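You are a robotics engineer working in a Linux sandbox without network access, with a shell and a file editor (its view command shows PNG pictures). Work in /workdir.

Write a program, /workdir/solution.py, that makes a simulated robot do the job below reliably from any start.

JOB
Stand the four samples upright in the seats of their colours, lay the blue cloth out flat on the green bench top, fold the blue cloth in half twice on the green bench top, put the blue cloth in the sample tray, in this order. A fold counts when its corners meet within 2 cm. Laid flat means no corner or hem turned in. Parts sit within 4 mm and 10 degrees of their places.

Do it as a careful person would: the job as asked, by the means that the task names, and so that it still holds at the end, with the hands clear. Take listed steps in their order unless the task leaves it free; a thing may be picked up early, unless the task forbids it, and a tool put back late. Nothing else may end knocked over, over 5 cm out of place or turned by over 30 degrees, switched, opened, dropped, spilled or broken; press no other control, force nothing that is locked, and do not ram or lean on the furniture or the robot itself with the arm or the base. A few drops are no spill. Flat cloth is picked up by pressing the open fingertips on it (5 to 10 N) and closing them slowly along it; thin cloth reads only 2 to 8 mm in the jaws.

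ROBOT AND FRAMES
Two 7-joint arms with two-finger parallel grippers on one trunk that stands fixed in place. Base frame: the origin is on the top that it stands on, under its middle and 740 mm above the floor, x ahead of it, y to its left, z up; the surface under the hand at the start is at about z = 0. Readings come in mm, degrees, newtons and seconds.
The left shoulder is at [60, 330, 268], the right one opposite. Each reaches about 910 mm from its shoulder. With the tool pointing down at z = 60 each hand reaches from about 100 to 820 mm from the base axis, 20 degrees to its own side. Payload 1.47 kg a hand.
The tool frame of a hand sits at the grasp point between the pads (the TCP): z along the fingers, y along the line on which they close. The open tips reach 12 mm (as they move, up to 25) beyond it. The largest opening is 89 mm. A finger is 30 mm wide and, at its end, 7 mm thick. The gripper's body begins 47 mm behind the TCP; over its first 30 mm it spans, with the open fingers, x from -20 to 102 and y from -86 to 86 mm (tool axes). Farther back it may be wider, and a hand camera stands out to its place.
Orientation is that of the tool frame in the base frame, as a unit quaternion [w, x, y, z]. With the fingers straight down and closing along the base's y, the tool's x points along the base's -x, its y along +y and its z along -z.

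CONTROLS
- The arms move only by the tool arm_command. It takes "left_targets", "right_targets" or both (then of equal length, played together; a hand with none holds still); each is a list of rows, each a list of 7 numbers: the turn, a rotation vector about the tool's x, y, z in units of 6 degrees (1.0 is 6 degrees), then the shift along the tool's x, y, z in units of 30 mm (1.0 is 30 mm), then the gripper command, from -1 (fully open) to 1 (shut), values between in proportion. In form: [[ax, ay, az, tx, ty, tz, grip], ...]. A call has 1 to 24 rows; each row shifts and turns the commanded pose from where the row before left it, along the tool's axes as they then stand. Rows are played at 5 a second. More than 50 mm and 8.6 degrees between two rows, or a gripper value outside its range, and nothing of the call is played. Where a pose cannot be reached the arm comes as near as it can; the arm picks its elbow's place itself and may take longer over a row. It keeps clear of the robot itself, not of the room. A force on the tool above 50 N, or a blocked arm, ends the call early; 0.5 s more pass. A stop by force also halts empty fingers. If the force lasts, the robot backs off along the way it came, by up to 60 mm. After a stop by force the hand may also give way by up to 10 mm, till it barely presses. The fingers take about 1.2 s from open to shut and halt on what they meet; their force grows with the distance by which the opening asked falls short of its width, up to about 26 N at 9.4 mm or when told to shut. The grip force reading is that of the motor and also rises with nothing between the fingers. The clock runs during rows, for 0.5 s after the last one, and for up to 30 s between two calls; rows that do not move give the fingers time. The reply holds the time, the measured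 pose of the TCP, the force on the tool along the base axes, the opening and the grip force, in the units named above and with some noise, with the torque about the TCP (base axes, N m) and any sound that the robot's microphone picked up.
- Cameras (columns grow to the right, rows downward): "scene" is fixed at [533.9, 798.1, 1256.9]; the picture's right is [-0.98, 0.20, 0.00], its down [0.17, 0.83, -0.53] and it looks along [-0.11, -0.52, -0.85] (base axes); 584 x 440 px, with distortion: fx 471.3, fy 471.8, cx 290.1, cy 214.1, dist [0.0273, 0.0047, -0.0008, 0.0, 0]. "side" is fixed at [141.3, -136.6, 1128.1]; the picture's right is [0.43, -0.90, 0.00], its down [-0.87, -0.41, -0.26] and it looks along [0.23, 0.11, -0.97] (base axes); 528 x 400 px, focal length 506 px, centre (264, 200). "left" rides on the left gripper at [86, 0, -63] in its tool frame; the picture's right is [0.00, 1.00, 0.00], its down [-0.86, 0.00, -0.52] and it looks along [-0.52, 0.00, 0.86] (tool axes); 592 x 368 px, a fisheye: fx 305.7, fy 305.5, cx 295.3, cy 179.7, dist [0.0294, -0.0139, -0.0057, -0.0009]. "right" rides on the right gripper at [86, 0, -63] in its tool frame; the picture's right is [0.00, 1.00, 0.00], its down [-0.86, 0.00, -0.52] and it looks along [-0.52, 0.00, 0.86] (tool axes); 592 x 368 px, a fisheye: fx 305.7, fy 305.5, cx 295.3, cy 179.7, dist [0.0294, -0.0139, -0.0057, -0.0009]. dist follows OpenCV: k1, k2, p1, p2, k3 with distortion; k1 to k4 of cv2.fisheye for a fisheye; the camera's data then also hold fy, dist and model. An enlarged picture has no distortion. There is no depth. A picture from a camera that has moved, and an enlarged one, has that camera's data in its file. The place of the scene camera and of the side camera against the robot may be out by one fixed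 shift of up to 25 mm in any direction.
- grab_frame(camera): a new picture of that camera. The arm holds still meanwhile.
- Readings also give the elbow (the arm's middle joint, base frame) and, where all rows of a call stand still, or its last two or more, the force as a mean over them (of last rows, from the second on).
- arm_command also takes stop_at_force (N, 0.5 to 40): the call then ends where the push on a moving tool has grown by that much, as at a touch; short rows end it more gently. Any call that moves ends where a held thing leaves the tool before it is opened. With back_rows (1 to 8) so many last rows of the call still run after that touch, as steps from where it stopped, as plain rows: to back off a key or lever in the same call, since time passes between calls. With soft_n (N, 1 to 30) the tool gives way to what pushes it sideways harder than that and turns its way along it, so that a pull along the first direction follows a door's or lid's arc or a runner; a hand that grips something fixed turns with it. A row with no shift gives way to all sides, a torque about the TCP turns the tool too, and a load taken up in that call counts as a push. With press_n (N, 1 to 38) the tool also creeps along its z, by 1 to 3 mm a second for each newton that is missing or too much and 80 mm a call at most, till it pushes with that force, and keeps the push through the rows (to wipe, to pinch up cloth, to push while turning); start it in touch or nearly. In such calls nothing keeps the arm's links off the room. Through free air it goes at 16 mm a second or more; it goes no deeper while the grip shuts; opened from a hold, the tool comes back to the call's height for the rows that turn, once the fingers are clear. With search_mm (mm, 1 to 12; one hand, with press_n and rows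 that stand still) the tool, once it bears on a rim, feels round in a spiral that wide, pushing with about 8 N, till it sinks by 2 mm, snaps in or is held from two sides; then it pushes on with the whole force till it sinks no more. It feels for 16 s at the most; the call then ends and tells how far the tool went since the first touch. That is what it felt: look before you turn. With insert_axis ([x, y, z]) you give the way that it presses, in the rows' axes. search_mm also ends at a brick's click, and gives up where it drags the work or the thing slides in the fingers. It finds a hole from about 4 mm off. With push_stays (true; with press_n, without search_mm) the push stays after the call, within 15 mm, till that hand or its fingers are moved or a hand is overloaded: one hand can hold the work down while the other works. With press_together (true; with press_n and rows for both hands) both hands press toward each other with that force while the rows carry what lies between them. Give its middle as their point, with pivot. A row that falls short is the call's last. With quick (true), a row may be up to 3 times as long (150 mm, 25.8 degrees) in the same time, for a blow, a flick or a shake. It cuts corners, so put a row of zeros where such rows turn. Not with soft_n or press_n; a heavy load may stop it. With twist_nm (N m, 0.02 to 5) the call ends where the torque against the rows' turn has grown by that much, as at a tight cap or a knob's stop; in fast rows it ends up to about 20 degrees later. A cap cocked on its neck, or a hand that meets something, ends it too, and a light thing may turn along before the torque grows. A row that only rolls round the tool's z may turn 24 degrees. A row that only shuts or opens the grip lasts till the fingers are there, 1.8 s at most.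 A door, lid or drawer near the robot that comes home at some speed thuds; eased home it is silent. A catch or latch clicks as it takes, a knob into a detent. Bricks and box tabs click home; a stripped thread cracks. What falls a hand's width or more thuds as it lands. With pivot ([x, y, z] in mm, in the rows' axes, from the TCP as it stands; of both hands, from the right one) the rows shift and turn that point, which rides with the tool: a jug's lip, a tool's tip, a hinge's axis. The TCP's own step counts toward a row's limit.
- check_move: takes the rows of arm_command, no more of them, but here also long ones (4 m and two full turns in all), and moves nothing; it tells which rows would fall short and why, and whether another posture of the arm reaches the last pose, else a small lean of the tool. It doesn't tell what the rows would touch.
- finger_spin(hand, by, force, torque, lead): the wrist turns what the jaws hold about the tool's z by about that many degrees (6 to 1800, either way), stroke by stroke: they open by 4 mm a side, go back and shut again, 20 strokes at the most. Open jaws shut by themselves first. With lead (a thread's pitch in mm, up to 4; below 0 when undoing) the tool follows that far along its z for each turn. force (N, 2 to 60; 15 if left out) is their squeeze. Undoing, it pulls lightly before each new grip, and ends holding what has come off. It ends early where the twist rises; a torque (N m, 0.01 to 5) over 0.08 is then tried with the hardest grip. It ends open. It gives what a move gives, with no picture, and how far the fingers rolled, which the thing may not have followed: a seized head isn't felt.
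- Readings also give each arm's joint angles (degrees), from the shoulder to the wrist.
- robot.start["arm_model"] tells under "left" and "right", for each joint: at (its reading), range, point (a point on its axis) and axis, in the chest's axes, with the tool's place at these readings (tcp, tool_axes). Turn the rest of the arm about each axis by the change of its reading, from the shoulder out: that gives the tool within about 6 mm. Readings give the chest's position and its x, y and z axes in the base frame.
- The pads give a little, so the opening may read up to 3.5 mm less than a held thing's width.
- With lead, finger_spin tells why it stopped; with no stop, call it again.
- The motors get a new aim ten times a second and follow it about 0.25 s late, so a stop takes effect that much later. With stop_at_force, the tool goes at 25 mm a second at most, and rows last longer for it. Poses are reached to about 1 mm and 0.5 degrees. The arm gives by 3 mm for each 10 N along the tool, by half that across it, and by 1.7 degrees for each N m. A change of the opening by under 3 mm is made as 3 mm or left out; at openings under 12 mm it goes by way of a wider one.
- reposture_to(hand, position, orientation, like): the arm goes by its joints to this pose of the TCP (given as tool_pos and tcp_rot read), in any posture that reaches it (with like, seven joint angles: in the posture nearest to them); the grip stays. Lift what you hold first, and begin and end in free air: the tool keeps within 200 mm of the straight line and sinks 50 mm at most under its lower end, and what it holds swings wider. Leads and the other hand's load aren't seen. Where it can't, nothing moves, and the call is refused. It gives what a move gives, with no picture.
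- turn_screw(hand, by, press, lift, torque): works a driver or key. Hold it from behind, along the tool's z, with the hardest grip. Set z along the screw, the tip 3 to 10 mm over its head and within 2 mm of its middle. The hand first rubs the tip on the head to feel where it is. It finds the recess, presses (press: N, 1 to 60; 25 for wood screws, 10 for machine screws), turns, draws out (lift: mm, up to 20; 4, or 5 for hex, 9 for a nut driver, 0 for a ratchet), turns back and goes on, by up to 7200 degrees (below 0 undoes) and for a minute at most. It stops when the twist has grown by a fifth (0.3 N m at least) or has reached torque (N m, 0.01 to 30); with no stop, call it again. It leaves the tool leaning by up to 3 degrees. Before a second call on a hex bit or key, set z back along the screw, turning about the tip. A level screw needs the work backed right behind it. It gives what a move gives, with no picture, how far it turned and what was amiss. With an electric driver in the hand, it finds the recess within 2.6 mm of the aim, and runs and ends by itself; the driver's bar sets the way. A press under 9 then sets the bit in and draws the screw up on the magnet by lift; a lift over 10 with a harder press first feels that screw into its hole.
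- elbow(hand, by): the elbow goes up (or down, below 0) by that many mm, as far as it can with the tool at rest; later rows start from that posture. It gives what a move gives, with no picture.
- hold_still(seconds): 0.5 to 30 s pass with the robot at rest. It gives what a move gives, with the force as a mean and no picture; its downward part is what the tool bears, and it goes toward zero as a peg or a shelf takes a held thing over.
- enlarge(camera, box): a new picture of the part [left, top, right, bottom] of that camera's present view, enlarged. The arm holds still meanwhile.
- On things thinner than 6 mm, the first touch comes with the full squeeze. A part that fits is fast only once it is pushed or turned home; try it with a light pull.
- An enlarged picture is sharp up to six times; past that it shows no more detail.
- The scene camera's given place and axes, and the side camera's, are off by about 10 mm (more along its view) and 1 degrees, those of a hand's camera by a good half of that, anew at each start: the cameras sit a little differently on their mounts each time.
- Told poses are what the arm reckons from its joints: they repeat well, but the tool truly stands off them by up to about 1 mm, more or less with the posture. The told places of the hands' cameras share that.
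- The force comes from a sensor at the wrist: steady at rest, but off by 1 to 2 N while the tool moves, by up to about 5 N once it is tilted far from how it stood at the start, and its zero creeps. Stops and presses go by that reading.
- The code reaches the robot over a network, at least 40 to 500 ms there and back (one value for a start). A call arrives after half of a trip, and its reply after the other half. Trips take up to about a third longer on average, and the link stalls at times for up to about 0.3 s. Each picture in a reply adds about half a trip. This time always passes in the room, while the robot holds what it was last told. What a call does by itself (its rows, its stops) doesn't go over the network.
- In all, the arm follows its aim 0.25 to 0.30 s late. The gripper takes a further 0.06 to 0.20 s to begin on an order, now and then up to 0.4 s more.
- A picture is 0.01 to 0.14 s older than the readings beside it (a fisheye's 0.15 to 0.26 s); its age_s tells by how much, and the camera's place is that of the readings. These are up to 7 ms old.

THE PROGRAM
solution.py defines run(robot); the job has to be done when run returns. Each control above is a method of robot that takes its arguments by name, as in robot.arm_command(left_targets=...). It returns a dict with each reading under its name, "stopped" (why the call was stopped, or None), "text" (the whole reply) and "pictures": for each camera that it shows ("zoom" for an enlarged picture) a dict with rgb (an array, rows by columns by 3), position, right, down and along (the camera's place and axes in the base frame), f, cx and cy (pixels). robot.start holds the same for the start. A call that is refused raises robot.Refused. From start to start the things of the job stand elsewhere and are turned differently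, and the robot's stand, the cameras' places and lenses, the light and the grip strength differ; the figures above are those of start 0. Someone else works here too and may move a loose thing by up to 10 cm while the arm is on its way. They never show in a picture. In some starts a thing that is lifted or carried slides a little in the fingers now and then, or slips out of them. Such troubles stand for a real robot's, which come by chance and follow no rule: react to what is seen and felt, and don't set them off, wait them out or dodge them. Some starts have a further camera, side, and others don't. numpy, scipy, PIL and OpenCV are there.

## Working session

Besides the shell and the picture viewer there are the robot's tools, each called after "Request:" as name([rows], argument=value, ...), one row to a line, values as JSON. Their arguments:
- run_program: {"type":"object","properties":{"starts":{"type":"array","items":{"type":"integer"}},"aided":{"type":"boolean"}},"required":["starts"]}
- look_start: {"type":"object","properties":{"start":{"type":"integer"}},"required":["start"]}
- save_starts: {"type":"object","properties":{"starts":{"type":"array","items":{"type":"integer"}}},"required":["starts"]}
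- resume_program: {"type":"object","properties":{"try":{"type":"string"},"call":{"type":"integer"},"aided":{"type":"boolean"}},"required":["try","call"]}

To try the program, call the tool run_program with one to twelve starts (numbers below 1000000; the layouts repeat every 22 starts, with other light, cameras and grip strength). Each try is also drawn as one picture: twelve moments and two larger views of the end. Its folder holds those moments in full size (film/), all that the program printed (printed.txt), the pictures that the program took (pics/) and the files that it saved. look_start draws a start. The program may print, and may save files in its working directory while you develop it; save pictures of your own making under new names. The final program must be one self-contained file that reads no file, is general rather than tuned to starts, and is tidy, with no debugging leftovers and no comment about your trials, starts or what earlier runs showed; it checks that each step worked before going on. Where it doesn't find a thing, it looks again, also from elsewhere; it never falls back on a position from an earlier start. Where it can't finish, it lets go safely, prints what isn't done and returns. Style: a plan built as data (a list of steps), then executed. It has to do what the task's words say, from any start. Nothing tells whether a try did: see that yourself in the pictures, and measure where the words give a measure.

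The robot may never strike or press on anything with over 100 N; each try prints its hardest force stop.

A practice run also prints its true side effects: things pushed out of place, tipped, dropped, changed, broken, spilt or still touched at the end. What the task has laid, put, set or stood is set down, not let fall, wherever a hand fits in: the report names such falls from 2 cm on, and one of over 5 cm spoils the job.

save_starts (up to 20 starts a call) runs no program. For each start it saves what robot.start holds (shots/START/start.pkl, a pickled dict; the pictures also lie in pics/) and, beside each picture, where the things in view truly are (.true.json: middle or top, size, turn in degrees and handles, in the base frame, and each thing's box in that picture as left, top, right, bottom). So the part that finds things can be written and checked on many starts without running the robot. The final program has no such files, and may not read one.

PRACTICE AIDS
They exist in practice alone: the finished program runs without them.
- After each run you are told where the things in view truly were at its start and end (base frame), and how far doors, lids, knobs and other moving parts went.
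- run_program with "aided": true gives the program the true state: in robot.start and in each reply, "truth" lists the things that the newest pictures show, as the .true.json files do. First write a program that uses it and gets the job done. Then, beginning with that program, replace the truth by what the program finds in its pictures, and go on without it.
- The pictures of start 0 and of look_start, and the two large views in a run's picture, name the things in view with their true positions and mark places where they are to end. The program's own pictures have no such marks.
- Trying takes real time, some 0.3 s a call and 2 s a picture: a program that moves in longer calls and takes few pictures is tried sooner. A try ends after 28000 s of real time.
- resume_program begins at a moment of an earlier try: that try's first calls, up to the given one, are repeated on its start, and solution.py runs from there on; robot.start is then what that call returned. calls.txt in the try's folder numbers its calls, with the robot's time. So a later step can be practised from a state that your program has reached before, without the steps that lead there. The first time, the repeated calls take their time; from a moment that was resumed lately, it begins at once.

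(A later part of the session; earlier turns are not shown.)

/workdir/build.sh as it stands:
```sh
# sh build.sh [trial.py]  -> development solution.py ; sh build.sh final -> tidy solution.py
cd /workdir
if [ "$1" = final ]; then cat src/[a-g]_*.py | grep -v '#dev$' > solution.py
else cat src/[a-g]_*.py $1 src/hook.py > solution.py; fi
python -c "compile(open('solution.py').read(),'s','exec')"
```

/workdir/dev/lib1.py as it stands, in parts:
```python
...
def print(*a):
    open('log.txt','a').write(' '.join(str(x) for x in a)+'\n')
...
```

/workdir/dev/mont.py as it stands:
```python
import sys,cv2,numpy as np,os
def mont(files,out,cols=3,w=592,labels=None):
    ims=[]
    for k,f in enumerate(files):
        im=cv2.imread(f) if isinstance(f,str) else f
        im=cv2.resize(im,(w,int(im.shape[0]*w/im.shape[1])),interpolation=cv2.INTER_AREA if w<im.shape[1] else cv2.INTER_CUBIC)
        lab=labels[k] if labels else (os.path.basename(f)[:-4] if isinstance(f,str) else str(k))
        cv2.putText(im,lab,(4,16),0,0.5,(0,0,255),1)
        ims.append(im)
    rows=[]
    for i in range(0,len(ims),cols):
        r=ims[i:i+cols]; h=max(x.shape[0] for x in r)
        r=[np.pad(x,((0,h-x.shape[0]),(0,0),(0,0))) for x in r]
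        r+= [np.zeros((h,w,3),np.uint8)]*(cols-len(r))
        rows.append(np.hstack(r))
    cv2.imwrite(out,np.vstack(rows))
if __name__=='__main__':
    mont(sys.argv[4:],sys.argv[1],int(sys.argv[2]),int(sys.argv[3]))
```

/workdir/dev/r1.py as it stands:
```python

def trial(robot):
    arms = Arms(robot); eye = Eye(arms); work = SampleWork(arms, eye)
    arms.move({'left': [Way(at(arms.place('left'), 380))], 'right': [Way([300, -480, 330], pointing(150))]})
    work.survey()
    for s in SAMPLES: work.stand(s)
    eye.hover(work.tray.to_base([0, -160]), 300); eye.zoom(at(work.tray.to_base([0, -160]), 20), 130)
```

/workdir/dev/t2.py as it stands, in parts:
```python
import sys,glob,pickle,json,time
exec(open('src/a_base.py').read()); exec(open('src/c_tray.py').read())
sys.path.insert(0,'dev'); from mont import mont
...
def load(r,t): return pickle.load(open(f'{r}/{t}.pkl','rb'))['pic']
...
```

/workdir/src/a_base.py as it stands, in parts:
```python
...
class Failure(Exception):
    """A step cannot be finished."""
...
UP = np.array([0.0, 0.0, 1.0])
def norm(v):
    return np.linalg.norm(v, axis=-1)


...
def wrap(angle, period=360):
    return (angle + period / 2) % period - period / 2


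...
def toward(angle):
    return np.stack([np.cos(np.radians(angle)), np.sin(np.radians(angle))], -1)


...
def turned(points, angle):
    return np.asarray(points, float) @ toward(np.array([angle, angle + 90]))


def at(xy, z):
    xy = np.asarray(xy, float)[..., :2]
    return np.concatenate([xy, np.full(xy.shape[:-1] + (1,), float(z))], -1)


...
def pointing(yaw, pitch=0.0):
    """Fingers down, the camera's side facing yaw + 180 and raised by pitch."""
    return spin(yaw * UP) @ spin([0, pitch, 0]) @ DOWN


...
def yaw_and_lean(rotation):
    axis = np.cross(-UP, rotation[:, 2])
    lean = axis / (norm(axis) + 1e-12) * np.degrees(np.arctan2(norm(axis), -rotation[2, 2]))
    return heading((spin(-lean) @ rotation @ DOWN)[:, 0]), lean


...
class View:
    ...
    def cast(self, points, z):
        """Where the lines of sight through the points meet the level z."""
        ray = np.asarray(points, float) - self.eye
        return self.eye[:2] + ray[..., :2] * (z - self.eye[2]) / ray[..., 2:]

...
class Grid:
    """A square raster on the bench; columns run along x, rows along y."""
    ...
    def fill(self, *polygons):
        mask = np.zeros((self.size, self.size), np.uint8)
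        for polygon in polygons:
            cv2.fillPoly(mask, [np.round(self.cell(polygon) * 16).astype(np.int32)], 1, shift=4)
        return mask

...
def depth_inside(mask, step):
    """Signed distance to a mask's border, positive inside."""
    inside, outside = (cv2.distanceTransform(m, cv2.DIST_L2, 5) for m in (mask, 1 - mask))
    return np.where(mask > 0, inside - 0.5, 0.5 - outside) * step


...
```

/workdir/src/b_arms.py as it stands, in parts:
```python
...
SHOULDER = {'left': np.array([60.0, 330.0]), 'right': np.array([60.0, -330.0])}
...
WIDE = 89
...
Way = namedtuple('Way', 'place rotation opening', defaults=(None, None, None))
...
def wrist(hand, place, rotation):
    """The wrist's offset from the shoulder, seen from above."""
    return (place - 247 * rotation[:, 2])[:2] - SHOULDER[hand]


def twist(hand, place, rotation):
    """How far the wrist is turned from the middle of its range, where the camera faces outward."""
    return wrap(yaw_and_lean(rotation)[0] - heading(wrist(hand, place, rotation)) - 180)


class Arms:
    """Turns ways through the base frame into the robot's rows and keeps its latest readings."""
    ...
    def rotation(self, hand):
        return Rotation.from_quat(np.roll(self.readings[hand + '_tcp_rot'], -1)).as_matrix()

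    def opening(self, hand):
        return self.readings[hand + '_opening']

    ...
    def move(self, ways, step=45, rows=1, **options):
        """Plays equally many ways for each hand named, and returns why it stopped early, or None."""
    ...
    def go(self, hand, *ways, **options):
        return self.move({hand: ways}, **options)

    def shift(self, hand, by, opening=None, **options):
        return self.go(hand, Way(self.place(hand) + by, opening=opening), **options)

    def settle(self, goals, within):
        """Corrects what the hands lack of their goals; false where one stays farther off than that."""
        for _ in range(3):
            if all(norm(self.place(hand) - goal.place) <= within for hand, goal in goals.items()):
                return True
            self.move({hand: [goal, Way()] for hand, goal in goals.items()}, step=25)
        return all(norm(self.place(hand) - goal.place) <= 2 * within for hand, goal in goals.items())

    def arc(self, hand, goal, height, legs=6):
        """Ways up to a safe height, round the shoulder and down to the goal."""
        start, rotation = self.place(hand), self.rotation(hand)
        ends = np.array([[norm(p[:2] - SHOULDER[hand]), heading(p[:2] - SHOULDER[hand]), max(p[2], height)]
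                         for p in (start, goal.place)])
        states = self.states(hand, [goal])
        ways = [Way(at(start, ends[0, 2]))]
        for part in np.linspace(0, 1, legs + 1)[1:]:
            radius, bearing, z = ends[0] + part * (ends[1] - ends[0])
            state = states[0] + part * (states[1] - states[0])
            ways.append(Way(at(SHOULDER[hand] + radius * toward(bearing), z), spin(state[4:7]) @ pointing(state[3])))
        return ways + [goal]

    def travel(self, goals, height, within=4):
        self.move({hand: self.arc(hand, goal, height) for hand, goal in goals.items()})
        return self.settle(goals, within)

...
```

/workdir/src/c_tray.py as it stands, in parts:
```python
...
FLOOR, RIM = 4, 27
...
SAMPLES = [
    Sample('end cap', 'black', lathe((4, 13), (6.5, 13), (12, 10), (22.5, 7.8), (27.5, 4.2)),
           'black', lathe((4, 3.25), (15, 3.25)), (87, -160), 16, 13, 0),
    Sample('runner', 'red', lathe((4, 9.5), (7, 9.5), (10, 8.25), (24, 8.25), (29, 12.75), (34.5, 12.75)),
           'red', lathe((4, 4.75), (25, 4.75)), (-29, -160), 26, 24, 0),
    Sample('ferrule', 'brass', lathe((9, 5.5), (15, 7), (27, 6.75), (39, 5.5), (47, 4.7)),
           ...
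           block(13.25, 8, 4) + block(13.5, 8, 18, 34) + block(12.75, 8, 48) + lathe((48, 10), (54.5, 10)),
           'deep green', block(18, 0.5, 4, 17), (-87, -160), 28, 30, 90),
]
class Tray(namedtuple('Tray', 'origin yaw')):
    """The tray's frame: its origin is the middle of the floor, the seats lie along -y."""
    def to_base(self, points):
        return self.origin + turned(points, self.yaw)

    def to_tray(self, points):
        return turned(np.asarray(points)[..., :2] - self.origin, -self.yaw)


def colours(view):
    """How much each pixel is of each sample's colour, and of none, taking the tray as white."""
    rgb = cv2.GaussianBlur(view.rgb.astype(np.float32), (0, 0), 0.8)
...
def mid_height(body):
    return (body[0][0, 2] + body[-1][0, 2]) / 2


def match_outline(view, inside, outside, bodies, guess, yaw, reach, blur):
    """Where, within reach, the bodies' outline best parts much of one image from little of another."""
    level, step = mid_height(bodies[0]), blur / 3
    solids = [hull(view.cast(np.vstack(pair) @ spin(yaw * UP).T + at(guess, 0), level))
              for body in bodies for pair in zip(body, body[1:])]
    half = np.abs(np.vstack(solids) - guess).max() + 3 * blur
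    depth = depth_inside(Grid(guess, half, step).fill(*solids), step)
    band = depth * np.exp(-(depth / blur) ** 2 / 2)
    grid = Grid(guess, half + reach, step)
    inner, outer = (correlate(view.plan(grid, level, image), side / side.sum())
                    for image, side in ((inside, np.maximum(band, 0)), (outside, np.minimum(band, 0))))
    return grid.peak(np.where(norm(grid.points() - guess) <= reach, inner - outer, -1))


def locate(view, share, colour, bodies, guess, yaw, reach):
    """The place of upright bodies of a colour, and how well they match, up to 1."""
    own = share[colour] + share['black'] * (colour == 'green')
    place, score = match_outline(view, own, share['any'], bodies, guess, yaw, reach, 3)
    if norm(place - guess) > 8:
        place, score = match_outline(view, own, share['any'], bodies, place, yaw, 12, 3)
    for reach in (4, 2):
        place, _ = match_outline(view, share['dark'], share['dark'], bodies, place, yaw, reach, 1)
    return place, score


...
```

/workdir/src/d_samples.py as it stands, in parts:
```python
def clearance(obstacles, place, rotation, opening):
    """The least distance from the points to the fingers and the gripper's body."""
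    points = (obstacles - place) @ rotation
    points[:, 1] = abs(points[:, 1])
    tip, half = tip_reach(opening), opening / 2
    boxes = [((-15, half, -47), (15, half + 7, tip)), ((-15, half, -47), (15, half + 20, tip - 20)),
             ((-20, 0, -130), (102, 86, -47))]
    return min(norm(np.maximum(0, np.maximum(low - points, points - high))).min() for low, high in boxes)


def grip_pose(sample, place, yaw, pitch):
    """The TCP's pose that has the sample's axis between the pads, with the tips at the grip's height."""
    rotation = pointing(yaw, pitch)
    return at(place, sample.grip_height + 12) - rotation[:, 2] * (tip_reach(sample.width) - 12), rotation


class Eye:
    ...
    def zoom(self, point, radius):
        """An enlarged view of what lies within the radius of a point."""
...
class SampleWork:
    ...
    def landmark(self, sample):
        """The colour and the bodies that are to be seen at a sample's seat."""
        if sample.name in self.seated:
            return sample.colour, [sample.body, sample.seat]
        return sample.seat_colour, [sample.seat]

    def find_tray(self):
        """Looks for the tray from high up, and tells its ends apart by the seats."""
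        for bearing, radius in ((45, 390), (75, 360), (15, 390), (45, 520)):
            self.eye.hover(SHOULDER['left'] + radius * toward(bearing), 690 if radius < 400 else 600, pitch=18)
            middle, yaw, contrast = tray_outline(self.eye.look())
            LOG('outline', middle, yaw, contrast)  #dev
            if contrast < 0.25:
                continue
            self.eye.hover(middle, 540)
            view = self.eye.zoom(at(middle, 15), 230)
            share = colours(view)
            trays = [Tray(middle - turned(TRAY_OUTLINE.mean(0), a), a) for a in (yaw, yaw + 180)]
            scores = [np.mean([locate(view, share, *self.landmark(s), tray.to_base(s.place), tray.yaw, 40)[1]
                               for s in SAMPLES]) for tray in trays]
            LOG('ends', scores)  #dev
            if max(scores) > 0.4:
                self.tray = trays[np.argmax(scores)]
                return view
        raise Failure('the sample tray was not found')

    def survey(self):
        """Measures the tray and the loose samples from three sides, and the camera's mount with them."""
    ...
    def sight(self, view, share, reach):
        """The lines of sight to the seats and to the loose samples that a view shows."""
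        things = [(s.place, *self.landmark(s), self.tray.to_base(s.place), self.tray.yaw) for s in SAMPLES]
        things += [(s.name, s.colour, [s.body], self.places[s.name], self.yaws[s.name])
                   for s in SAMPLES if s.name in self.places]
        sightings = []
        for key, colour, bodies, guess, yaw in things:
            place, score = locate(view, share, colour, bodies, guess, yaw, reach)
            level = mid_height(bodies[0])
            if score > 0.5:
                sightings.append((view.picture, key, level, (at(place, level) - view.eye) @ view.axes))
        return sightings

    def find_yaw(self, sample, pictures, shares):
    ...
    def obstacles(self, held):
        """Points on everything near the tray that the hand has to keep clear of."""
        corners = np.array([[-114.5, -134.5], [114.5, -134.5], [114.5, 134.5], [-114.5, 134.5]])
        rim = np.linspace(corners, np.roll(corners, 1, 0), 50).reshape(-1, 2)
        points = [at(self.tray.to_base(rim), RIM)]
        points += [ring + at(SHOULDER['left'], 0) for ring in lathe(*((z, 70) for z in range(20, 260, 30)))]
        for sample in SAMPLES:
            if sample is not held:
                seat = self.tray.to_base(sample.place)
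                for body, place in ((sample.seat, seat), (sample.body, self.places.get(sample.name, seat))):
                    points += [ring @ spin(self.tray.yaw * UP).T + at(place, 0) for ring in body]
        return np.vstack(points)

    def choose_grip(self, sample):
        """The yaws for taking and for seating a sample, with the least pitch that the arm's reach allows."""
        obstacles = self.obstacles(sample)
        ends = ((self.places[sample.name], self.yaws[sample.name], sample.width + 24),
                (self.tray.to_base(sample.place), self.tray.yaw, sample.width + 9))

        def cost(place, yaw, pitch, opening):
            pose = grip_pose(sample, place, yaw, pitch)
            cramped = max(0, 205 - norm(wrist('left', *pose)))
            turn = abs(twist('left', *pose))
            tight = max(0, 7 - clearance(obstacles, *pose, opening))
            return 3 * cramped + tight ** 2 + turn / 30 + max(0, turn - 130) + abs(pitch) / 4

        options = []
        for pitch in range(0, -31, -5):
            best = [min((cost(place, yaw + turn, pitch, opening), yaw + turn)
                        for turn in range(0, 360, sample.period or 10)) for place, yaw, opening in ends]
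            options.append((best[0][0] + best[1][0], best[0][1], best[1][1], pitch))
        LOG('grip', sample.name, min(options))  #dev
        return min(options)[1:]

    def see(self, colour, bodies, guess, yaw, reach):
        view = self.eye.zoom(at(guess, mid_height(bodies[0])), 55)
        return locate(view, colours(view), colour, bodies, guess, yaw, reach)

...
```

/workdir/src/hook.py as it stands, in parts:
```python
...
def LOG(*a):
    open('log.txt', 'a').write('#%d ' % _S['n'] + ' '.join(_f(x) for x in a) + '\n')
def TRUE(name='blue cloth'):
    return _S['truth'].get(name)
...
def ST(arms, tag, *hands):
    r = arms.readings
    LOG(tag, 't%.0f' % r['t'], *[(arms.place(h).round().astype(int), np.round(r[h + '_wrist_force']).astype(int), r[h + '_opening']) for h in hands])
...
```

View /workdir/v/m.png

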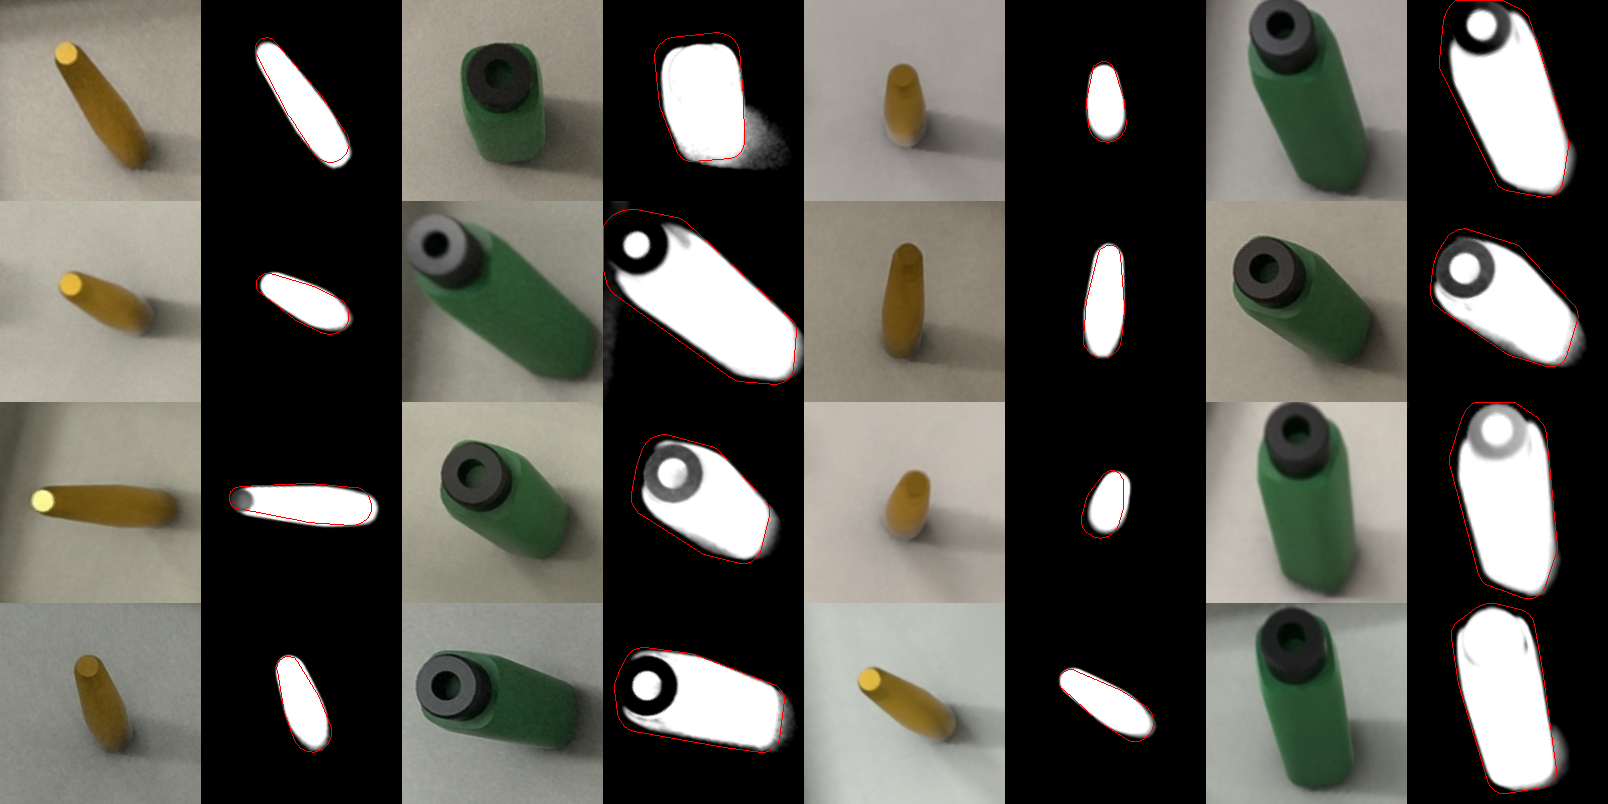

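```bash
cd /workdir && R=runs/034_start0; rm v/m.png; python dev/mont.py v/m.png 5 330 $R/p0{20,31,40,43,50,60,63,09,12,16}.jpg; python - <<'E'
import pickle,numpy as np
from scipy.spatial.transform import Rotation
for n in (9,12,16,20,31,40,43,50,60,63):
    d=pickle.load(open('runs/034_start0/p%03d.pkl'%n,'rb')); s=d['state']; p=d['pic']
    print(n,p['position'],p['along'],p['f'],{k:v['centre'][:2] for k,v in d['truth'].items() if k!='blue cloth'})
E
```

```text
9 [357.4 377.1 539.9] [-0.1924 -0.0308 -0.9808] 605.6 {'green handle': [409.0, 406.0], 'red runner': [374.0, 317.0], 'brass ferrule': [287.0, 341.0], 'black end cap': [322.0, 429.0], 'sample tray': [343.0, 365.0]}
12 [321.6 325.5 338.6] [-0.0127  0.1922 -0.9813] 508.9 {'green handle': [409.0, 406.0], 'red runner': [374.0, 317.0], 'brass ferrule': [287.0, 341.0], 'black end cap': [322.0, 429.0], 'sample tray': [343.0, 365.0]}
16 [319.5 325.7 339.2] [-0.012  -0.19   -0.9817] 511.0 {'green handle': [409.0, 406.0], 'red runner': [374.0, 317.0], 'brass ferrule': [287.0, 341.0], 'black end cap': [322.0, 429.0], 'sample tray': [343.0, 365.0]}
20 [403.6 462.8 169.9] [-0.48   -0.193  -0.8558] 970.0 {'green handle': [409.0, 406.0], 'red runner': [374.0, 317.0], 'brass ferrule': [287.0, 341.0], 'black end cap': [322.0, 429.0], 'sample tray': [343.0, 365.0]}
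31 [466.9 186.1 165.8] [-0.4883  0.165  -0.8569] 979.3 {'green handle': [409.0, 406.0], 'red runner': [374.0, 317.0], 'brass ferrule': [287.0, 341.0], 'black end cap': [384.0, 214.0], 'sample tray': [343.0, 365.0]}
40 [466.5 186.5 170.6] [-0.491   0.1697 -0.8545] 973.6 {'green handle': [409.0, 409.0], 'red runner': [375.0, 320.0], 'brass ferrule': [288.0, 343.0], 'black end cap': [386.0, 217.0], 'sample tray': [343.0, 367.0]}
43 [461.5 320.8 180.6] [-0.513  -0.0207 -0.8582] 998.6 {'green handle': [409.0, 409.0], 'red runner': [375.0, 320.0], 'brass ferrule': [288.0, 343.0], 'black end cap': [386.0, 217.0], 'sample tray': [343.0, 367.0]}
50 [317.  325.9 175.7] [-0.2508 -0.4513 -0.8564] 996.3 {'green handle': [409.0, 409.0], 'red runner': [275.0, 250.0], 'brass ferrule': [288.0, 343.0], 'black end cap': [386.0, 217.0], 'sample tray': [343.0, 367.0]}
60 [317.  327.3 176.8] [-0.251  -0.451  -0.8565] 986.7 {'green handle': [410.0, 407.0], 'red runner': [276.0, 251.0], 'brass ferrule': [290.0, 340.0], 'black end cap': [387.0, 215.0], 'sample tray': [344.0, 365.0]}
63 [373.6 344.9 180.8] [-0.5167 -0.0171 -0.856 ] 956.7 {'green handle': [410.0, 407.0], 'red runner': [276.0, 251.0], 'brass ferrule': [290.0, 340.0], 'black end cap': [387.0, 215.0], 'sample tray': [344.0, 365.0]}
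```

View /workdir/v/m.png

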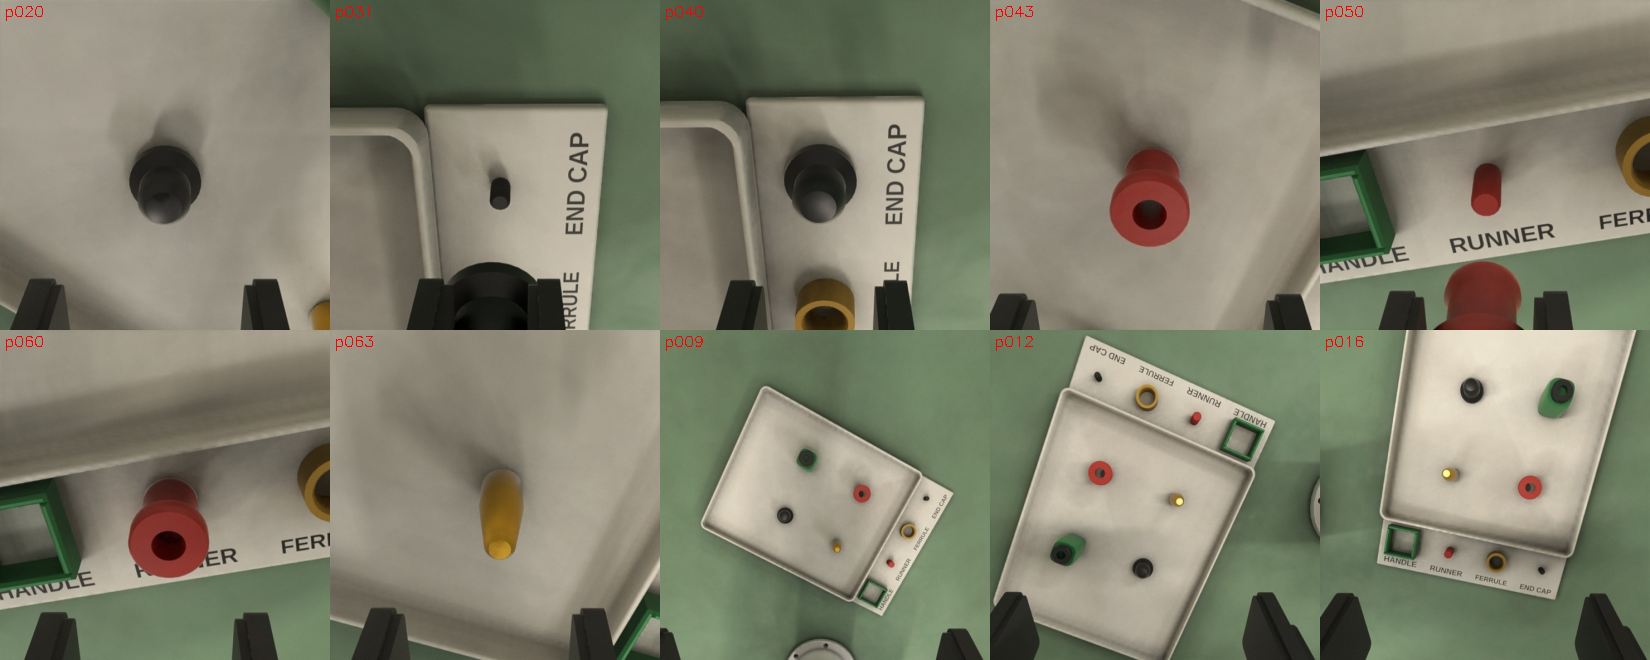

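```bash
cd /workdir && cat > dev/r2.py <<'E'

def trial(robot):
    arms = Arms(robot); s=SAMPLES[2]
    R=arms.rotation('left'); place=at([290,340],49)
    def st(t): LOG(t,arms.place('left')-place,yaw_and_lean(arms.rotation('left')),arms.readings['left_joint angles'],arms.readings['stopped'],arms.readings['left_wrist_force'])
    arms.go('left',Way(place+45*UP,R)); st('a')
    arms.go('left',Way(place,R),stop_at_force=6); st('b')
    for k in range(3): arms.go('left',Way(place,R),Way(),step=25); st('c')
    arms.readings=robot.hold_still(seconds=1); st('still')
    arms.go('left',Way(place+60*UP,R)); st('up')
    for r in (215,200,185):
        place=at(SHOULDER['left']+r*toward(30),70); R=pointing(210)
        arms.go('left',Way(place+30*UP,R),Way(place,R),step=20); st('r%d'%r)
        for k in range(2): arms.go('left',Way(place,R),Way(),step=25); st('c')
E
sh build.sh dev/r2.py
```

```text
(no output)
```

Request:
resume_program(try="runs/034_start0", call=63, aided=true)

```text
start 0: the program ran to its end; ended at 143 s after 16 calls; force stops 0; side effects: none; picture: runs/035_start0/film.png
truly, at the start (base frame, mm): green handle middle [409.0, 406.0, 30.0], turned -18.0 degrees; red runner middle [374.0, 317.0, 20.0], turned -18.0 degrees; brass ferrule middle [287.0, 341.0, 27.0], turned -18.0 degrees; black end cap middle [322.0, 429.0, 16.0], turned -18.0 degrees; blue cloth middle [226.0, -231.0, 23.0], its own corners [[221.0, -230.0, 1.0], [271.0, -331.0, 24.0], [280.0, -272.0, 63.0], [128.0, -118.0, 2.0]], 22% lying open; green bench top top [345.0, 95.0, 0.0], turned -90.0 degrees; sample tray top [352.0, 393.0, 4.0], turned -18.0 degrees; sample tray middle [343.0, 365.0, 14.0], turned -18.0 degrees
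truly, at the end (base frame, mm): green handle middle [410.0, 407.0, 30.0], turned -17.0 degrees; red runner middle [276.0, 251.0, 21.0], turned 45.0 degrees; brass ferrule middle [290.0, 340.0, 27.0], turned -18.0 degrees; black end cap middle [387.0, 215.0, 17.0], turned -59.0 degrees; blue cloth middle [226.0, -231.0, 23.0], its own corners [[221.0, -230.0, 1.0], [271.0, -331.0, 24.0], [280.0, -272.0, 63.0], [128.0, -118.0, 2.0]], 22% lying open; green bench top top [345.0, 95.0, 0.0], turned -90.0 degrees; sample tray top [353.0, 394.0, 4.0], turned -18.0 degrees; sample tray middle [344.0, 365.0, 14.0], turned -18.0 degrees
```

```bash
cd /workdir && cat $(ls -d runs/* | tail -1)/log.txt
```

```text
#1 a [-0.10,-0.40,45.2] (-178,[-0.12,0.23,0.00]) (12.0,-39.8,-18.5,173,-16.2,46.3,11.0) None (0.10,0.20,0.20)
#2 b [0.00,0.20,-0.20] (-178,[-0.12,0.11,0.00]) (11.7,-27.5,-20.4,176,-17.9,31.3,10.9) None (0.10,0.20,-0.40)
#3 c [0.80,0.10,-0.30] (-178,[-0.12,0.11,0.00]) (11.8,-27.2,-20.4,176,-17.8,31.1,10.9) None (0.30,0.10,0.10)
#4 c [-0.20,0.30,0.90] (-178,[-0.12,0.11,0.00]) (11.7,-27.9,-20.3,176,-17.9,31.6,10.9) None (0.30,0.00,0.00)
#5 c [-0.20,-0.80,-0.10] (-178,[-0.12,0.11,0.00]) (11.8,-27.6,-20.2,176,-17.8,31.2,11.1) None (0.40,0.40,0.10)
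#6 still [-0.20,-0.80,-0.10] (-178,[-0.12,0.11,0.00]) (11.8,-27.6,-20.2,176,-17.8,31.2,11.1) None (0.20,0.40,0.10)
#7 up [-0.40,-0.30,60.4] (-178,[-0.11,-0.46,0.00]) (11.5,-43.6,-17.3,173,-15.3,50.2,10.7) None (0.40,0.30,0.40)
#8 r215 [-0.40,0.40,-0.30] (-150,[-0.17,0.19,0.00]) (-11.5,-40.1,-27.2,177,-25.6,42.7,16.6) None (0.40,0.20,0.40)
#9 c [0.50,0.20,-0.40] (-150,[-0.14,0.08,0.00]) (-11.4,-40.0,-27.1,177,-25.5,42.5,16.8) None (0.20,0.20,0.20)
#10 c [-0.50,-0.80,-0.10] (-150,[0.36,-0.02,0.00]) (-11.7,-40.8,-26.6,178,-26.0,42.6,16.8) None (0.00,0.40,0.10)
#11 r200 [0.09,0.20,0.30] (-150,[-0.17,0.19,0.00]) (-13.6,-45.8,-26.0,180,-25.7,46.1,16.3) None (0.10,0.30,0.00)
#12 c [0.19,0.30,0.60] (-150,[-0.14,0.08,0.00]) (-13.7,-46.0,-25.9,180,-25.8,46.1,16.3) None (0.10,0.60,0.00)
#13 c [0.29,0.10,-0.20] (-150,[0.36,-0.02,0.00]) (-13.9,-46.1,-25.5,180,-26.2,45.6,16.8) None (0.40,0.50,0.10)
#14 r185 [-0.31,0.40,-0.10] (-150,[-0.38,-0.34,0.00]) (-0.80,-61.5,-48.6,181,-48.5,60.6,29.9) None (0.40,0.40,0.00)
#15 c [-0.41,-0.50,-0.30] (-150,[0.33,0.09,-0.00]) (-0.20,-61.4,-47.6,181,-48.4,60.7,30.4) None (0.20,-0.10,0.10)
#16 c [1.09,0.40,0.00] (-150,[-0.28,0.16,0.00]) (0.30,-60.4,-48.2,180,-48.1,60.2,30.6) None (0.40,0.00,0.00)
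#16 END real 168
```

```bash
cd /workdir && python - <<'E'
s=open('src/c_tray.py').read()
s=s.replace("def match_outline(view, inside, outside, bodies, guess, yaw, reach, blur):","def match_outline(view, inside, outside, bodies, guess, yaw, reach, blur, screen=None):")
s=s.replace('''    depth = depth_inside(Grid(guess, half, step).fill(*solids), step)
    band = depth * np.exp(-(depth / blur) ** 2 / 2)
''','''    stencil = Grid(guess, half, step)
    depth = depth_inside(stencil.fill(*solids), step)
    band = depth * np.exp(-(depth / blur) ** 2 / 2)
    if screen is not None:
        band *= 1 - 0.99 * stencil.fill(view.cast(screen, level))
''')
s=s.replace('''def locate(view, share, colour, bodies, guess, yaw, reach):
    """The place of upright bodies of a colour, and how well they match, up to 1."""''','''def locate(view, share, colour, bodies, guess, yaw, reach, screen=None):
    """The place of upright bodies of a colour, perhaps partly behind a screen, and their match, up to 1."""''')
s=s.replace("bodies, guess, yaw, reach, 3)","bodies, guess, yaw, reach, 3, screen)").replace("bodies, place, yaw, 12, 3)","bodies, place, yaw, 12, 3, screen)").replace("bodies, place, yaw, reach, 1)","bodies, place, yaw, reach, 1, screen)")
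s=s.replace('''        return turned(np.asarray(points)[..., :2] - self.origin, -self.yaw)
''','''        return turned(np.asarray(points)[..., :2] - self.origin, -self.yaw)

    def rim(self, margin=0):
        return at(self.to_base(np.array([[-1, -1], [1, -1], [1, 1], [-1, 1]]) * [116 + margin, 136 + margin]), RIM)
''')
s=s.replace("(87, -160), 16, 13, 0)","(87, -160), 17, 15, 0)").replace("(-29, -160), 26, 24, 0)","(-29, -160), 25, 24, 0)").replace("28, 30, 90","27, 30, 90")
open('src/c_tray.py','w').write(s)

s=open('src/b_arms.py').read()
a=s.index("    def settle("); b=s.index("    def arc(")
s=s[:a]+'''    def settle(self, goals, within):
        """Corrects what the hands lack of their goals, and returns how far off they stay."""
        for tries_left in (3, 2, 1, 0):
            error = max(norm((self.place(hand) - goal.place) * [1, 1, 0.5]) for hand, goal in goals.items())
            if error <= within or not tries_left:
                return error
            self.move({hand: [goal, Way()] for hand, goal in goals.items()}, step=25)

'''+s[b:]
open('src/b_arms.py','w').write(s)

s=open('src/d_samples.py').read()
s=s.replace('''    boxes = [((-15, half, -47), (15, half + 7, tip)), ((-15, half, -47), (15, half + 20, tip - 20)),
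             ((-20, 0, -130), (102, 86, -47))]
''','''    boxes = [((-15, half, -47), (15, half + thick, tip - back)) for back, thick in ((0, 7), (6, 13), (18, 22))]
    boxes.append(((-20, 0, -130), (102, 86, -47)))
''')
s=s.replace('''        corners = np.array([[-114.5, -134.5], [114.5, -134.5], [114.5, 134.5], [-114.5, 134.5]])
        rim = np.linspace(corners, np.roll(corners, 1, 0), 50).reshape(-1, 2)
        points = [at(self.tray.to_base(rim), RIM)]
''','''        rim = self.tray.rim(-1)
        points = [*np.linspace(rim, np.roll(rim, 1, 0), 50)]
''')
s=s.replace('''        things = [(s.place, *self.landmark(s), self.tray.to_base(s.place), self.tray.yaw) for s in SAMPLES]
        things += [(s.name, s.colour, [s.body], self.places[s.name], self.yaws[s.name])
                   for s in SAMPLES if s.name in self.places]
        sightings = []
        for key, colour, bodies, guess, yaw in things:
            place, score = locate(view, share, colour, bodies, guess, yaw, reach)
            level = mid_height(bodies[0])
            if score > 0.5:
                sightings.append((view.picture, key, level, (at(place, level) - view.eye) @ view.axes))
        return sightings
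''','''        found = [(s.place, self.landmark(s)[1][0], *self.locate_seat(view, share, s, reach)) for s in SAMPLES]
        found += [(s.name, s.body, *self.locate_loose(view, share, s, reach)) for s in SAMPLES if s.name in self.places]
        return [(view.picture, key, mid_height(body), (at(place, mid_height(body)) - view.eye) @ view.axes)
                for key, body, place, score in found if score > 0.5]
''')
s=s.replace('''    def find_tray(self):''','''    def locate_seat(self, view, share, sample, reach):
        screen = self.tray.rim(2) if reach < 20 else None
        return locate(view, share, *self.landmark(sample), self.tray.to_base(sample.place), self.tray.yaw, reach, screen)

    def locate_loose(self, view, share, sample, reach):
        return locate(view, share, sample.colour, [sample.body], self.places[sample.name], self.yaws[sample.name], reach)

    def find_tray(self):''')
a=s.index("    def see(")
s=s[:a]+'''    def see_seat(self, sample):
        """Looks at a seat from where the hand is: how far it is from its known place, or None."""
        known = self.tray.to_base(sample.place)
        view = self.eye.zoom(at(known, 15), 55)
        seen, score = self.locate_seat(view, colours(view), sample, 12)
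        LOG('seat', sample.name, (seen - known) @ self.arms.rotation('left')[:2, :2], score)  #dev
        return seen - known if score > 0.4 and norm(seen - known) < 9 else None

    def shift_tray(self, by):
        self.tray = Tray(self.tray.origin + by, self.tray.yaw)
        self.places = {name: place + by for name, place in self.places.items()}

    def holds(self, sample):
        return abs(self.arms.opening('left') - sample.width) < 4

    def take(self, sample, yaw, pitch):
        """Grips a standing sample and lifts it: how far along the pads it sits from their middle, or None."""
        arms, known = self.arms, self.places[sample.name]
        place, rotation = grip_pose(sample, known, yaw, pitch)
        arms.travel({'left': Way(place + 70 * UP, rotation, sample.width + 24)}, 130)
        view = self.eye.zoom(at(known, mid_height(sample.body)), 55)
        seen, score = self.locate_loose(view, colours(view), sample, 12)
        LOG('hover', sample.name, (seen - known) @ rotation[:2, :2], score)  #dev
        if score < 0.5 or norm(seen - known) > 9:
            return None
        goal = Way(place + at(seen - known, 0), rotation)
        blocked = arms.go('left', Way(goal.place + 45 * UP, rotation)) or arms.go('left', goal, stop_at_force=6)
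        if not blocked and arms.settle({'left': goal}, 0.7) < 3:
            offset = (goal.place - arms.place('left'))[:2] @ toward(yaw)
            arms.go('left', Way(opening=sample.width + 4), Way(opening=0), rows=4)
            ST(arms, 'gripped', 'left')  #dev
            if self.holds(sample):
                arms.shift('left', 65 * UP, step=20)
                return offset if self.holds(sample) else None
            arms.go('left', Way(opening=sample.width + 24), rows=4)
        arms.shift('left', 70 * UP)
        return None

    def insert(self, sample, yaw, pitch, offset):
        """Lowers the held sample into its seat, feeling for the way in if it meets the seat's top."""
        arms = self.arms
        place, rotation = grip_pose(sample, self.tray.to_base(sample.place) - offset * toward(yaw), yaw, pitch)
        arms.travel({'left': Way(place + 75 * UP, rotation)}, 0)
        moved = self.see_seat(sample)
        if moved is None:
            return False
        self.shift_tray(moved)
        place += at(moved, 0)
        over = Way(place + (sample.seat[-1][0, 2] - FLOOR + 6) * UP, rotation)
        arms.go('left', over, Way(), step=20)
        arms.settle({'left': over}, 0.5)
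        arms.go('left', Way(place - 2 * UP, rotation), step=3, stop_at_force=4)
        ST(arms, 'lowered', 'left'); LOG('   off', arms.place('left') - place)  #dev
        if arms.place('left')[2] > place[2] + 4:
            arms.go('left', Way(), rows=4, press_n=8, search_mm=4, insert_axis=(rotation.T @ -UP).tolist())
            ST(arms, 'SEARCHED', 'left'); LOG('   off', arms.place('left') - place, arms.readings['stopped'])  #dev
        return arms.place('left')[2] <= place[2] + 4

    def release(self, sample):
        self.arms.go('left', Way(opening=self.arms.opening('left') + 8), Way(), rows=3)
        self.arms.shift('left', 70 * UP, step=20)

    def stand(self, sample):
        take_yaw, seat_yaw, pitch = self.choose_grip(sample)
        offset = self.take(sample, take_yaw, pitch)
        if offset is not None and self.insert(sample, seat_yaw, pitch, offset):
            self.release(sample)
            self.seated.add(sample.name)
            del self.places[sample.name]
            self.see_seat(sample)
        else:
            raise Failure(sample.name)
'''
open('src/d_samples.py','w').write(s)
E
cat >> dev/r1.py <<'E'
    t=TRUE('sample tray'); T=Tray(np.array(t['centre'][:2])+turned([0,30],t['yaw']),t['yaw'])
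    for s,n in zip(SAMPLES,('black end cap','red runner','brass ferrule','green handle')): c=TRUE(n); LOG('FINAL',n,T.to_tray(c['centre'])-s.place,c['foot_top_z'][0],c['tilt'],wrap(c['yaw']-t['yaw'],90))
E
sh build.sh dev/r1.py
```

```text
(no output)
```

Request:
run_program(starts=[7,20], aided=true)

```text
start 7: the program ran to its end; ended at 159 s after 88 calls; force stops 0; side effects: none; picture: runs/036_start7/film.png
truly, at the start (base frame, mm): green handle middle [239.0, 626.0, 30.0], turned -5.0 degrees; red runner middle [226.0, 532.0, 20.0], turned -5.0 degrees; brass ferrule middle [136.0, 535.0, 27.0], turned -5.0 degrees; black end cap middle [149.0, 629.0, 16.0], turned -5.0 degrees; blue cloth middle [164.0, -154.0, 19.0], its own corners [[159.0, -167.0, 1.0], [194.0, -268.0, 13.0], [179.0, -233.0, 1.0], [24.0, -58.0, 1.0]], 29% lying open; green bench top top [345.0, 195.0, 0.0], turned -90.0 degrees; sample tray top [187.0, 601.0, 4.0], turned -5.0 degrees; sample tray middle [184.0, 571.0, 14.0], turned -5.0 degrees
truly, at the end (base frame, mm): green handle middle [86.0, 448.0, 31.0], turned -9.0 degrees; red runner middle [144.0, 444.0, 21.0], turned 23.0 degrees; brass ferrule middle [202.0, 439.0, 28.0], turned 3.0 degrees; black end cap middle [259.0, 434.0, 17.0], turned 3.0 degrees; blue cloth middle [164.0, -154.0, 19.0], its own corners [[159.0, -167.0, 1.0], [194.0, -268.0, 13.0], [179.0, -233.0, 1.0], [24.0, -58.0, 1.0]], 29% lying open; green bench top top [345.0, 195.0, 0.0], turned -90.0 degrees; sample tray top [186.0, 600.0, 4.0], turned -5.0 degrees; sample tray middle [184.0, 570.0, 14.0], turned -5.0 degrees

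start 20: the program ran to its end; ended at 167 s after 85 calls; force stops 0; side effects: none; picture: runs/036_start20/film.png
truly, at the start (base frame, mm): green handle middle [385.0, 370.0, 30.0], turned -76.0 degrees; red runner middle [292.0, 351.0, 20.0], turned -76.0 degrees; brass ferrule middle [265.0, 437.0, 27.0], turned -76.0 degrees; black end cap middle [358.0, 456.0, 16.0], turned -76.0 degrees; blue cloth middle [174.0, -207.0, 25.0], its own corners [[166.0, -215.0, 1.0], [244.0, -291.0, 18.0], [228.0, -221.0, 85.0], [31.0, -154.0, 1.0]], 22% lying open; green bench top top [345.0, 95.0, 0.0], turned -90.0 degrees; sample tray top [344.0, 411.0, 4.0], turned -76.0 degrees; sample tray middle [315.0, 404.0, 14.0], turned -76.0 degrees
truly, at the end (base frame, mm): green handle middle [167.0, 456.0, 31.0], turned -76.0 degrees; red runner middle [183.0, 400.0, 21.0], turned -55.0 degrees; brass ferrule middle [197.0, 344.0, 28.0], turned -97.0 degrees; black end cap middle [211.0, 287.0, 17.0], turned -87.0 degrees; blue cloth middle [174.0, -207.0, 25.0], its own corners [[166.0, -215.0, 1.0], [244.0, -291.0, 18.0], [228.0, -221.0, 85.0], [31.0, -154.0, 1.0]], 22% lying open; green bench top top [345.0, 95.0, 0.0], turned -90.0 degrees; sample tray top [344.0, 411.0, 4.0], turned -76.0 degrees; sample tray middle [315.0, 404.0, 14.0], turned -76.0 degrees
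```

```bash
cd /workdir && for r in $(ls -d runs/* | tail -2); do echo $r; cat $r/log.txt; done
```

```text
runs/036_start20
#6 outline [321,400] 105 0.60
#9 ends (0.00,0.66)
#16 sample end cap [358,446] 0.71
#16 sample runner [294,345] 0.90
#16 sample ferrule [267,428] 0.89
#16 sample handle [384,363] 0.82
#16 survey 24 [-0.48,-0.76,-0.15,-1.35,-3.4,-15.4] ([344,411],284) {end cap:[358,456] runner:[292,351] ferrule:[265,437] handle:[385,370]} {end cap:285 runner:285 ferrule:285 handle:15.4}
#16 grip end cap (8.3,565,554,-15)
#19 hover end cap [-0.70,-0.42] 0.73
#22 gripped t57 ([360,458,39],[0,0,0],17.6)
#26 seat end cap [-0.80,-0.47] 0.82
#29 lowered t69 ([213,288,40],[0,0,1],17.6)
#29    off [0.41,-0.05,0.97]
#33 seat end cap [-0.35,-0.13] 0.71
#33 grip runner (7.7,545,564,-15)
#36 hover runner [0.15,0.11] 0.97
#39 gripped t87 ([295,352,48],[0,0,0],25.6)
#43 seat runner [-0.24,0.56] 0.94
#45 lowered t98 ([185,401,49],[0,0,1],25.6)
#45    off [0.64,0.33,0.85]
#49 seat runner [0.34,0.22] 0.78
#49 grip ferrule (10.1,565,544,-20)
#52 hover ferrule [-0.04,-0.09] 0.93
#56 gripped t117 ([268,438,48],[0,0,0],15.3)
#60 seat ferrule [0.35,-0.79] 0.92
#62 lowered t128 ([200,344,49],[0,0,1],15.3)
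#62    off [-0.29,-0.11,0.54]
#66 seat ferrule [-0.60,-0.02] 0.71
#66 grip handle (8.6,195,554,-15)
#69 hover handle [-0.13,-0.06] 0.93
#72 gripped t146 ([388,372,54],[0,0,0],26.5)
#76 seat handle [-0.96,0.44] 0.72
#78 lowered t156 ([169,456,55],[0,0,1],26.5)
#78    off [0.06,0.07,0.63]
#82 seat handle [4.4,0.05] 0.65
#85 FINAL black end cap [1.36,0.78] 5.0 0 -11.0
#85 FINAL red runner [0.95,0.95] 5.0 0 21.0
#85 FINAL brass ferrule [0.67,0.99] 5.0 0 -21.0
#85 FINAL green handle [0.74,-1.02] 5.0 0 0.00
#85 END real 229
runs/036_start7
#6 outline [184,576] 177 0.64
#9 ends (0.03,0.73)
#16 sample end cap [149,630] 0.68
#16 sample runner [225,532] 0.94
#16 sample ferrule [135,535] 0.88
#16 sample handle [238,626] 0.89
#16 survey 24 [0.04,0.20,-0.10,-0.87,0.17,-1.80] ([188,601],355) {end cap:[150,630] runner:[226,532] ferrule:[135,536] handle:[240,626]} {end cap:357 runner:357 ferrule:357 handle:-1.73}
#16 grip end cap (2.0,617,625,0)
#19 hover end cap [-0.12,-0.12] 0.84
#22 gripped t52 ([150,630,39],[0,0,0],17.6)
#26 seat end cap [0.51,0.53] 0.86
#30 lowered t63 ([260,435,40],[0,0,0],17.6)
#30    off [0.12,0.62,0.34]
#34 seat end cap [-0.34,-0.23] 0.87
#34 grip runner (8.1,587,615,-15)
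#37 hover runner [0.32,-0.24] 0.95
#40 gripped t82 ([229,535,47],[0,0,0],25.6)
#44 seat runner [-0.29,-0.31] 0.92
#46 lowered t92 ([145,448,49],[0,0,0],25.6)
#46    off [0.15,0.32,0.55]
#50 seat runner [-0.37,0.28] 0.78
#50 grip ferrule (6.1,607,615,-10)
#53 hover ferrule [0.13,0.19] 0.95
#56 gripped t109 ([137,538,48],[0,0,0],15.2)
#60 seat ferrule [0.05,0.23] 0.91
#62 lowered t119 ([203,442,49],[0,0,0],15.2)
#62    off [0.38,0.26,0.46]
#66 seat ferrule [-0.14,-0.04] 0.81
#66 grip handle (10.9,268,625,-20)
#69 hover handle [0.50,-0.50] 0.93
#72 gripped t136 ([240,632,54],[0,0,0],26.4)
#76 seat handle [-1.12,-0.33] 0.69
#81 lowered t148 ([86,453,55],[0,-1,1],26.4)
#81    off [-0.19,0.42,1.06]
#85 seat handle [-1.67,-0.17] 0.76
#88 FINAL black end cap [-0.43,1.05] 5.0 0 8.0
#88 FINAL red runner [0.13,0.99] 5.0 0 28.0
#88 FINAL brass ferrule [0.35,1.07] 5.0 0 8.0
#88 FINAL green handle [0.01,-0.08] 5.0 0 -4.0
#88 END real 228
```

```bash
cd /workdir && python - <<'E'
s=open('src/d_samples.py').read()
a=s.index("    def choose_grip("); b=s.index("    def see_seat(")
s=s[:a]+'''    def choose_grip(self, sample):
        """The yaw against the sample and the pitch that leave most room, both for taking and for seating it."""
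        obstacles = self.obstacles(sample)
        ends = ((self.places[sample.name], self.yaws[sample.name], sample.width + 24),
                (self.tray.to_base(sample.place), self.tray.yaw, sample.width + 8))

        def cost(grip):
            total = abs(grip[1]) / 2
            for place, yaw, opening in ends:
                pose = grip_pose(sample, place, yaw + grip[0], grip[1])
                cramped = max(0, 205 - norm(wrist('left', *pose)))
                turn = abs(twist('left', *pose))
                tight = max(0, 7 - clearance(obstacles, *pose, opening))
                total += 3 * cramped + tight ** 2 + turn / 30 + max(0, turn - 130)
            return total

        best = min(product(range(0, 360, sample.period or 10), range(0, -31, -5)), key=cost)
        LOG('grip', sample.name, best, cost(best))  #dev
        return best

'''+s[b:]
s=s.replace("""        arms.go('left', Way(place - 2 * UP, rotation), step=3, stop_at_force=4)
""","""        if not self.holds(sample):
            return False
        arms.go('left', Way(place - UP, rotation), step=3, stop_at_force=4)
""")
a=s.index("    def stand(")
s=s[:a]+'''    def stand(self, sample):
        for attempt in range(4):
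            if attempt or self.tray is None:
                self.survey()
            if sample.name not in self.places:
                LOG('LOST', TRUE({'end cap': 'black end cap', 'runner': 'red runner', 'ferrule': 'brass ferrule', 'handle': 'green handle'}[sample.name]))  #dev
                raise Failure(f'the {sample.name} was not found')
            turn, pitch = self.choose_grip(sample)
            offset = self.take(sample, self.yaws[sample.name] + turn, pitch)
            if offset is not None and self.insert(sample, self.tray.yaw + turn, pitch, offset):
                self.release(sample)
                self.seated.add(sample.name)
                del self.places[sample.name]
                self.see_seat(sample)
                return
            ST(self.arms, 'FAILED', 'left')  #dev
            if self.holds(sample):
                raise Failure('held')
            self.arms.shift('left', 60 * UP, opening=WIDE)
        raise Failure(f'the {sample.name} is not in its seat')
'''
open('src/d_samples.py','w').write(s)
E
sh build.sh dev/r1.py; cat > dev/sum.sh <<'E'
for r in runs/$1_*; do echo "$r: $(grep -E 'FINAL' $r/log.txt | awk '{printf "%s/%s/%s/%s ", $(NF-3),$(NF-2),$(NF-1),$NF}') $(grep -E ' grip ' $r/log.txt | awk '{printf "%s=%s ", $(NF-1),$NF}')"; grep -E 'SEARCH|FAILED|LOST|STOPPED|short|Failure|Error' $r/log.txt | cut -c1-260; done
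E
```

```text
(no output)
```

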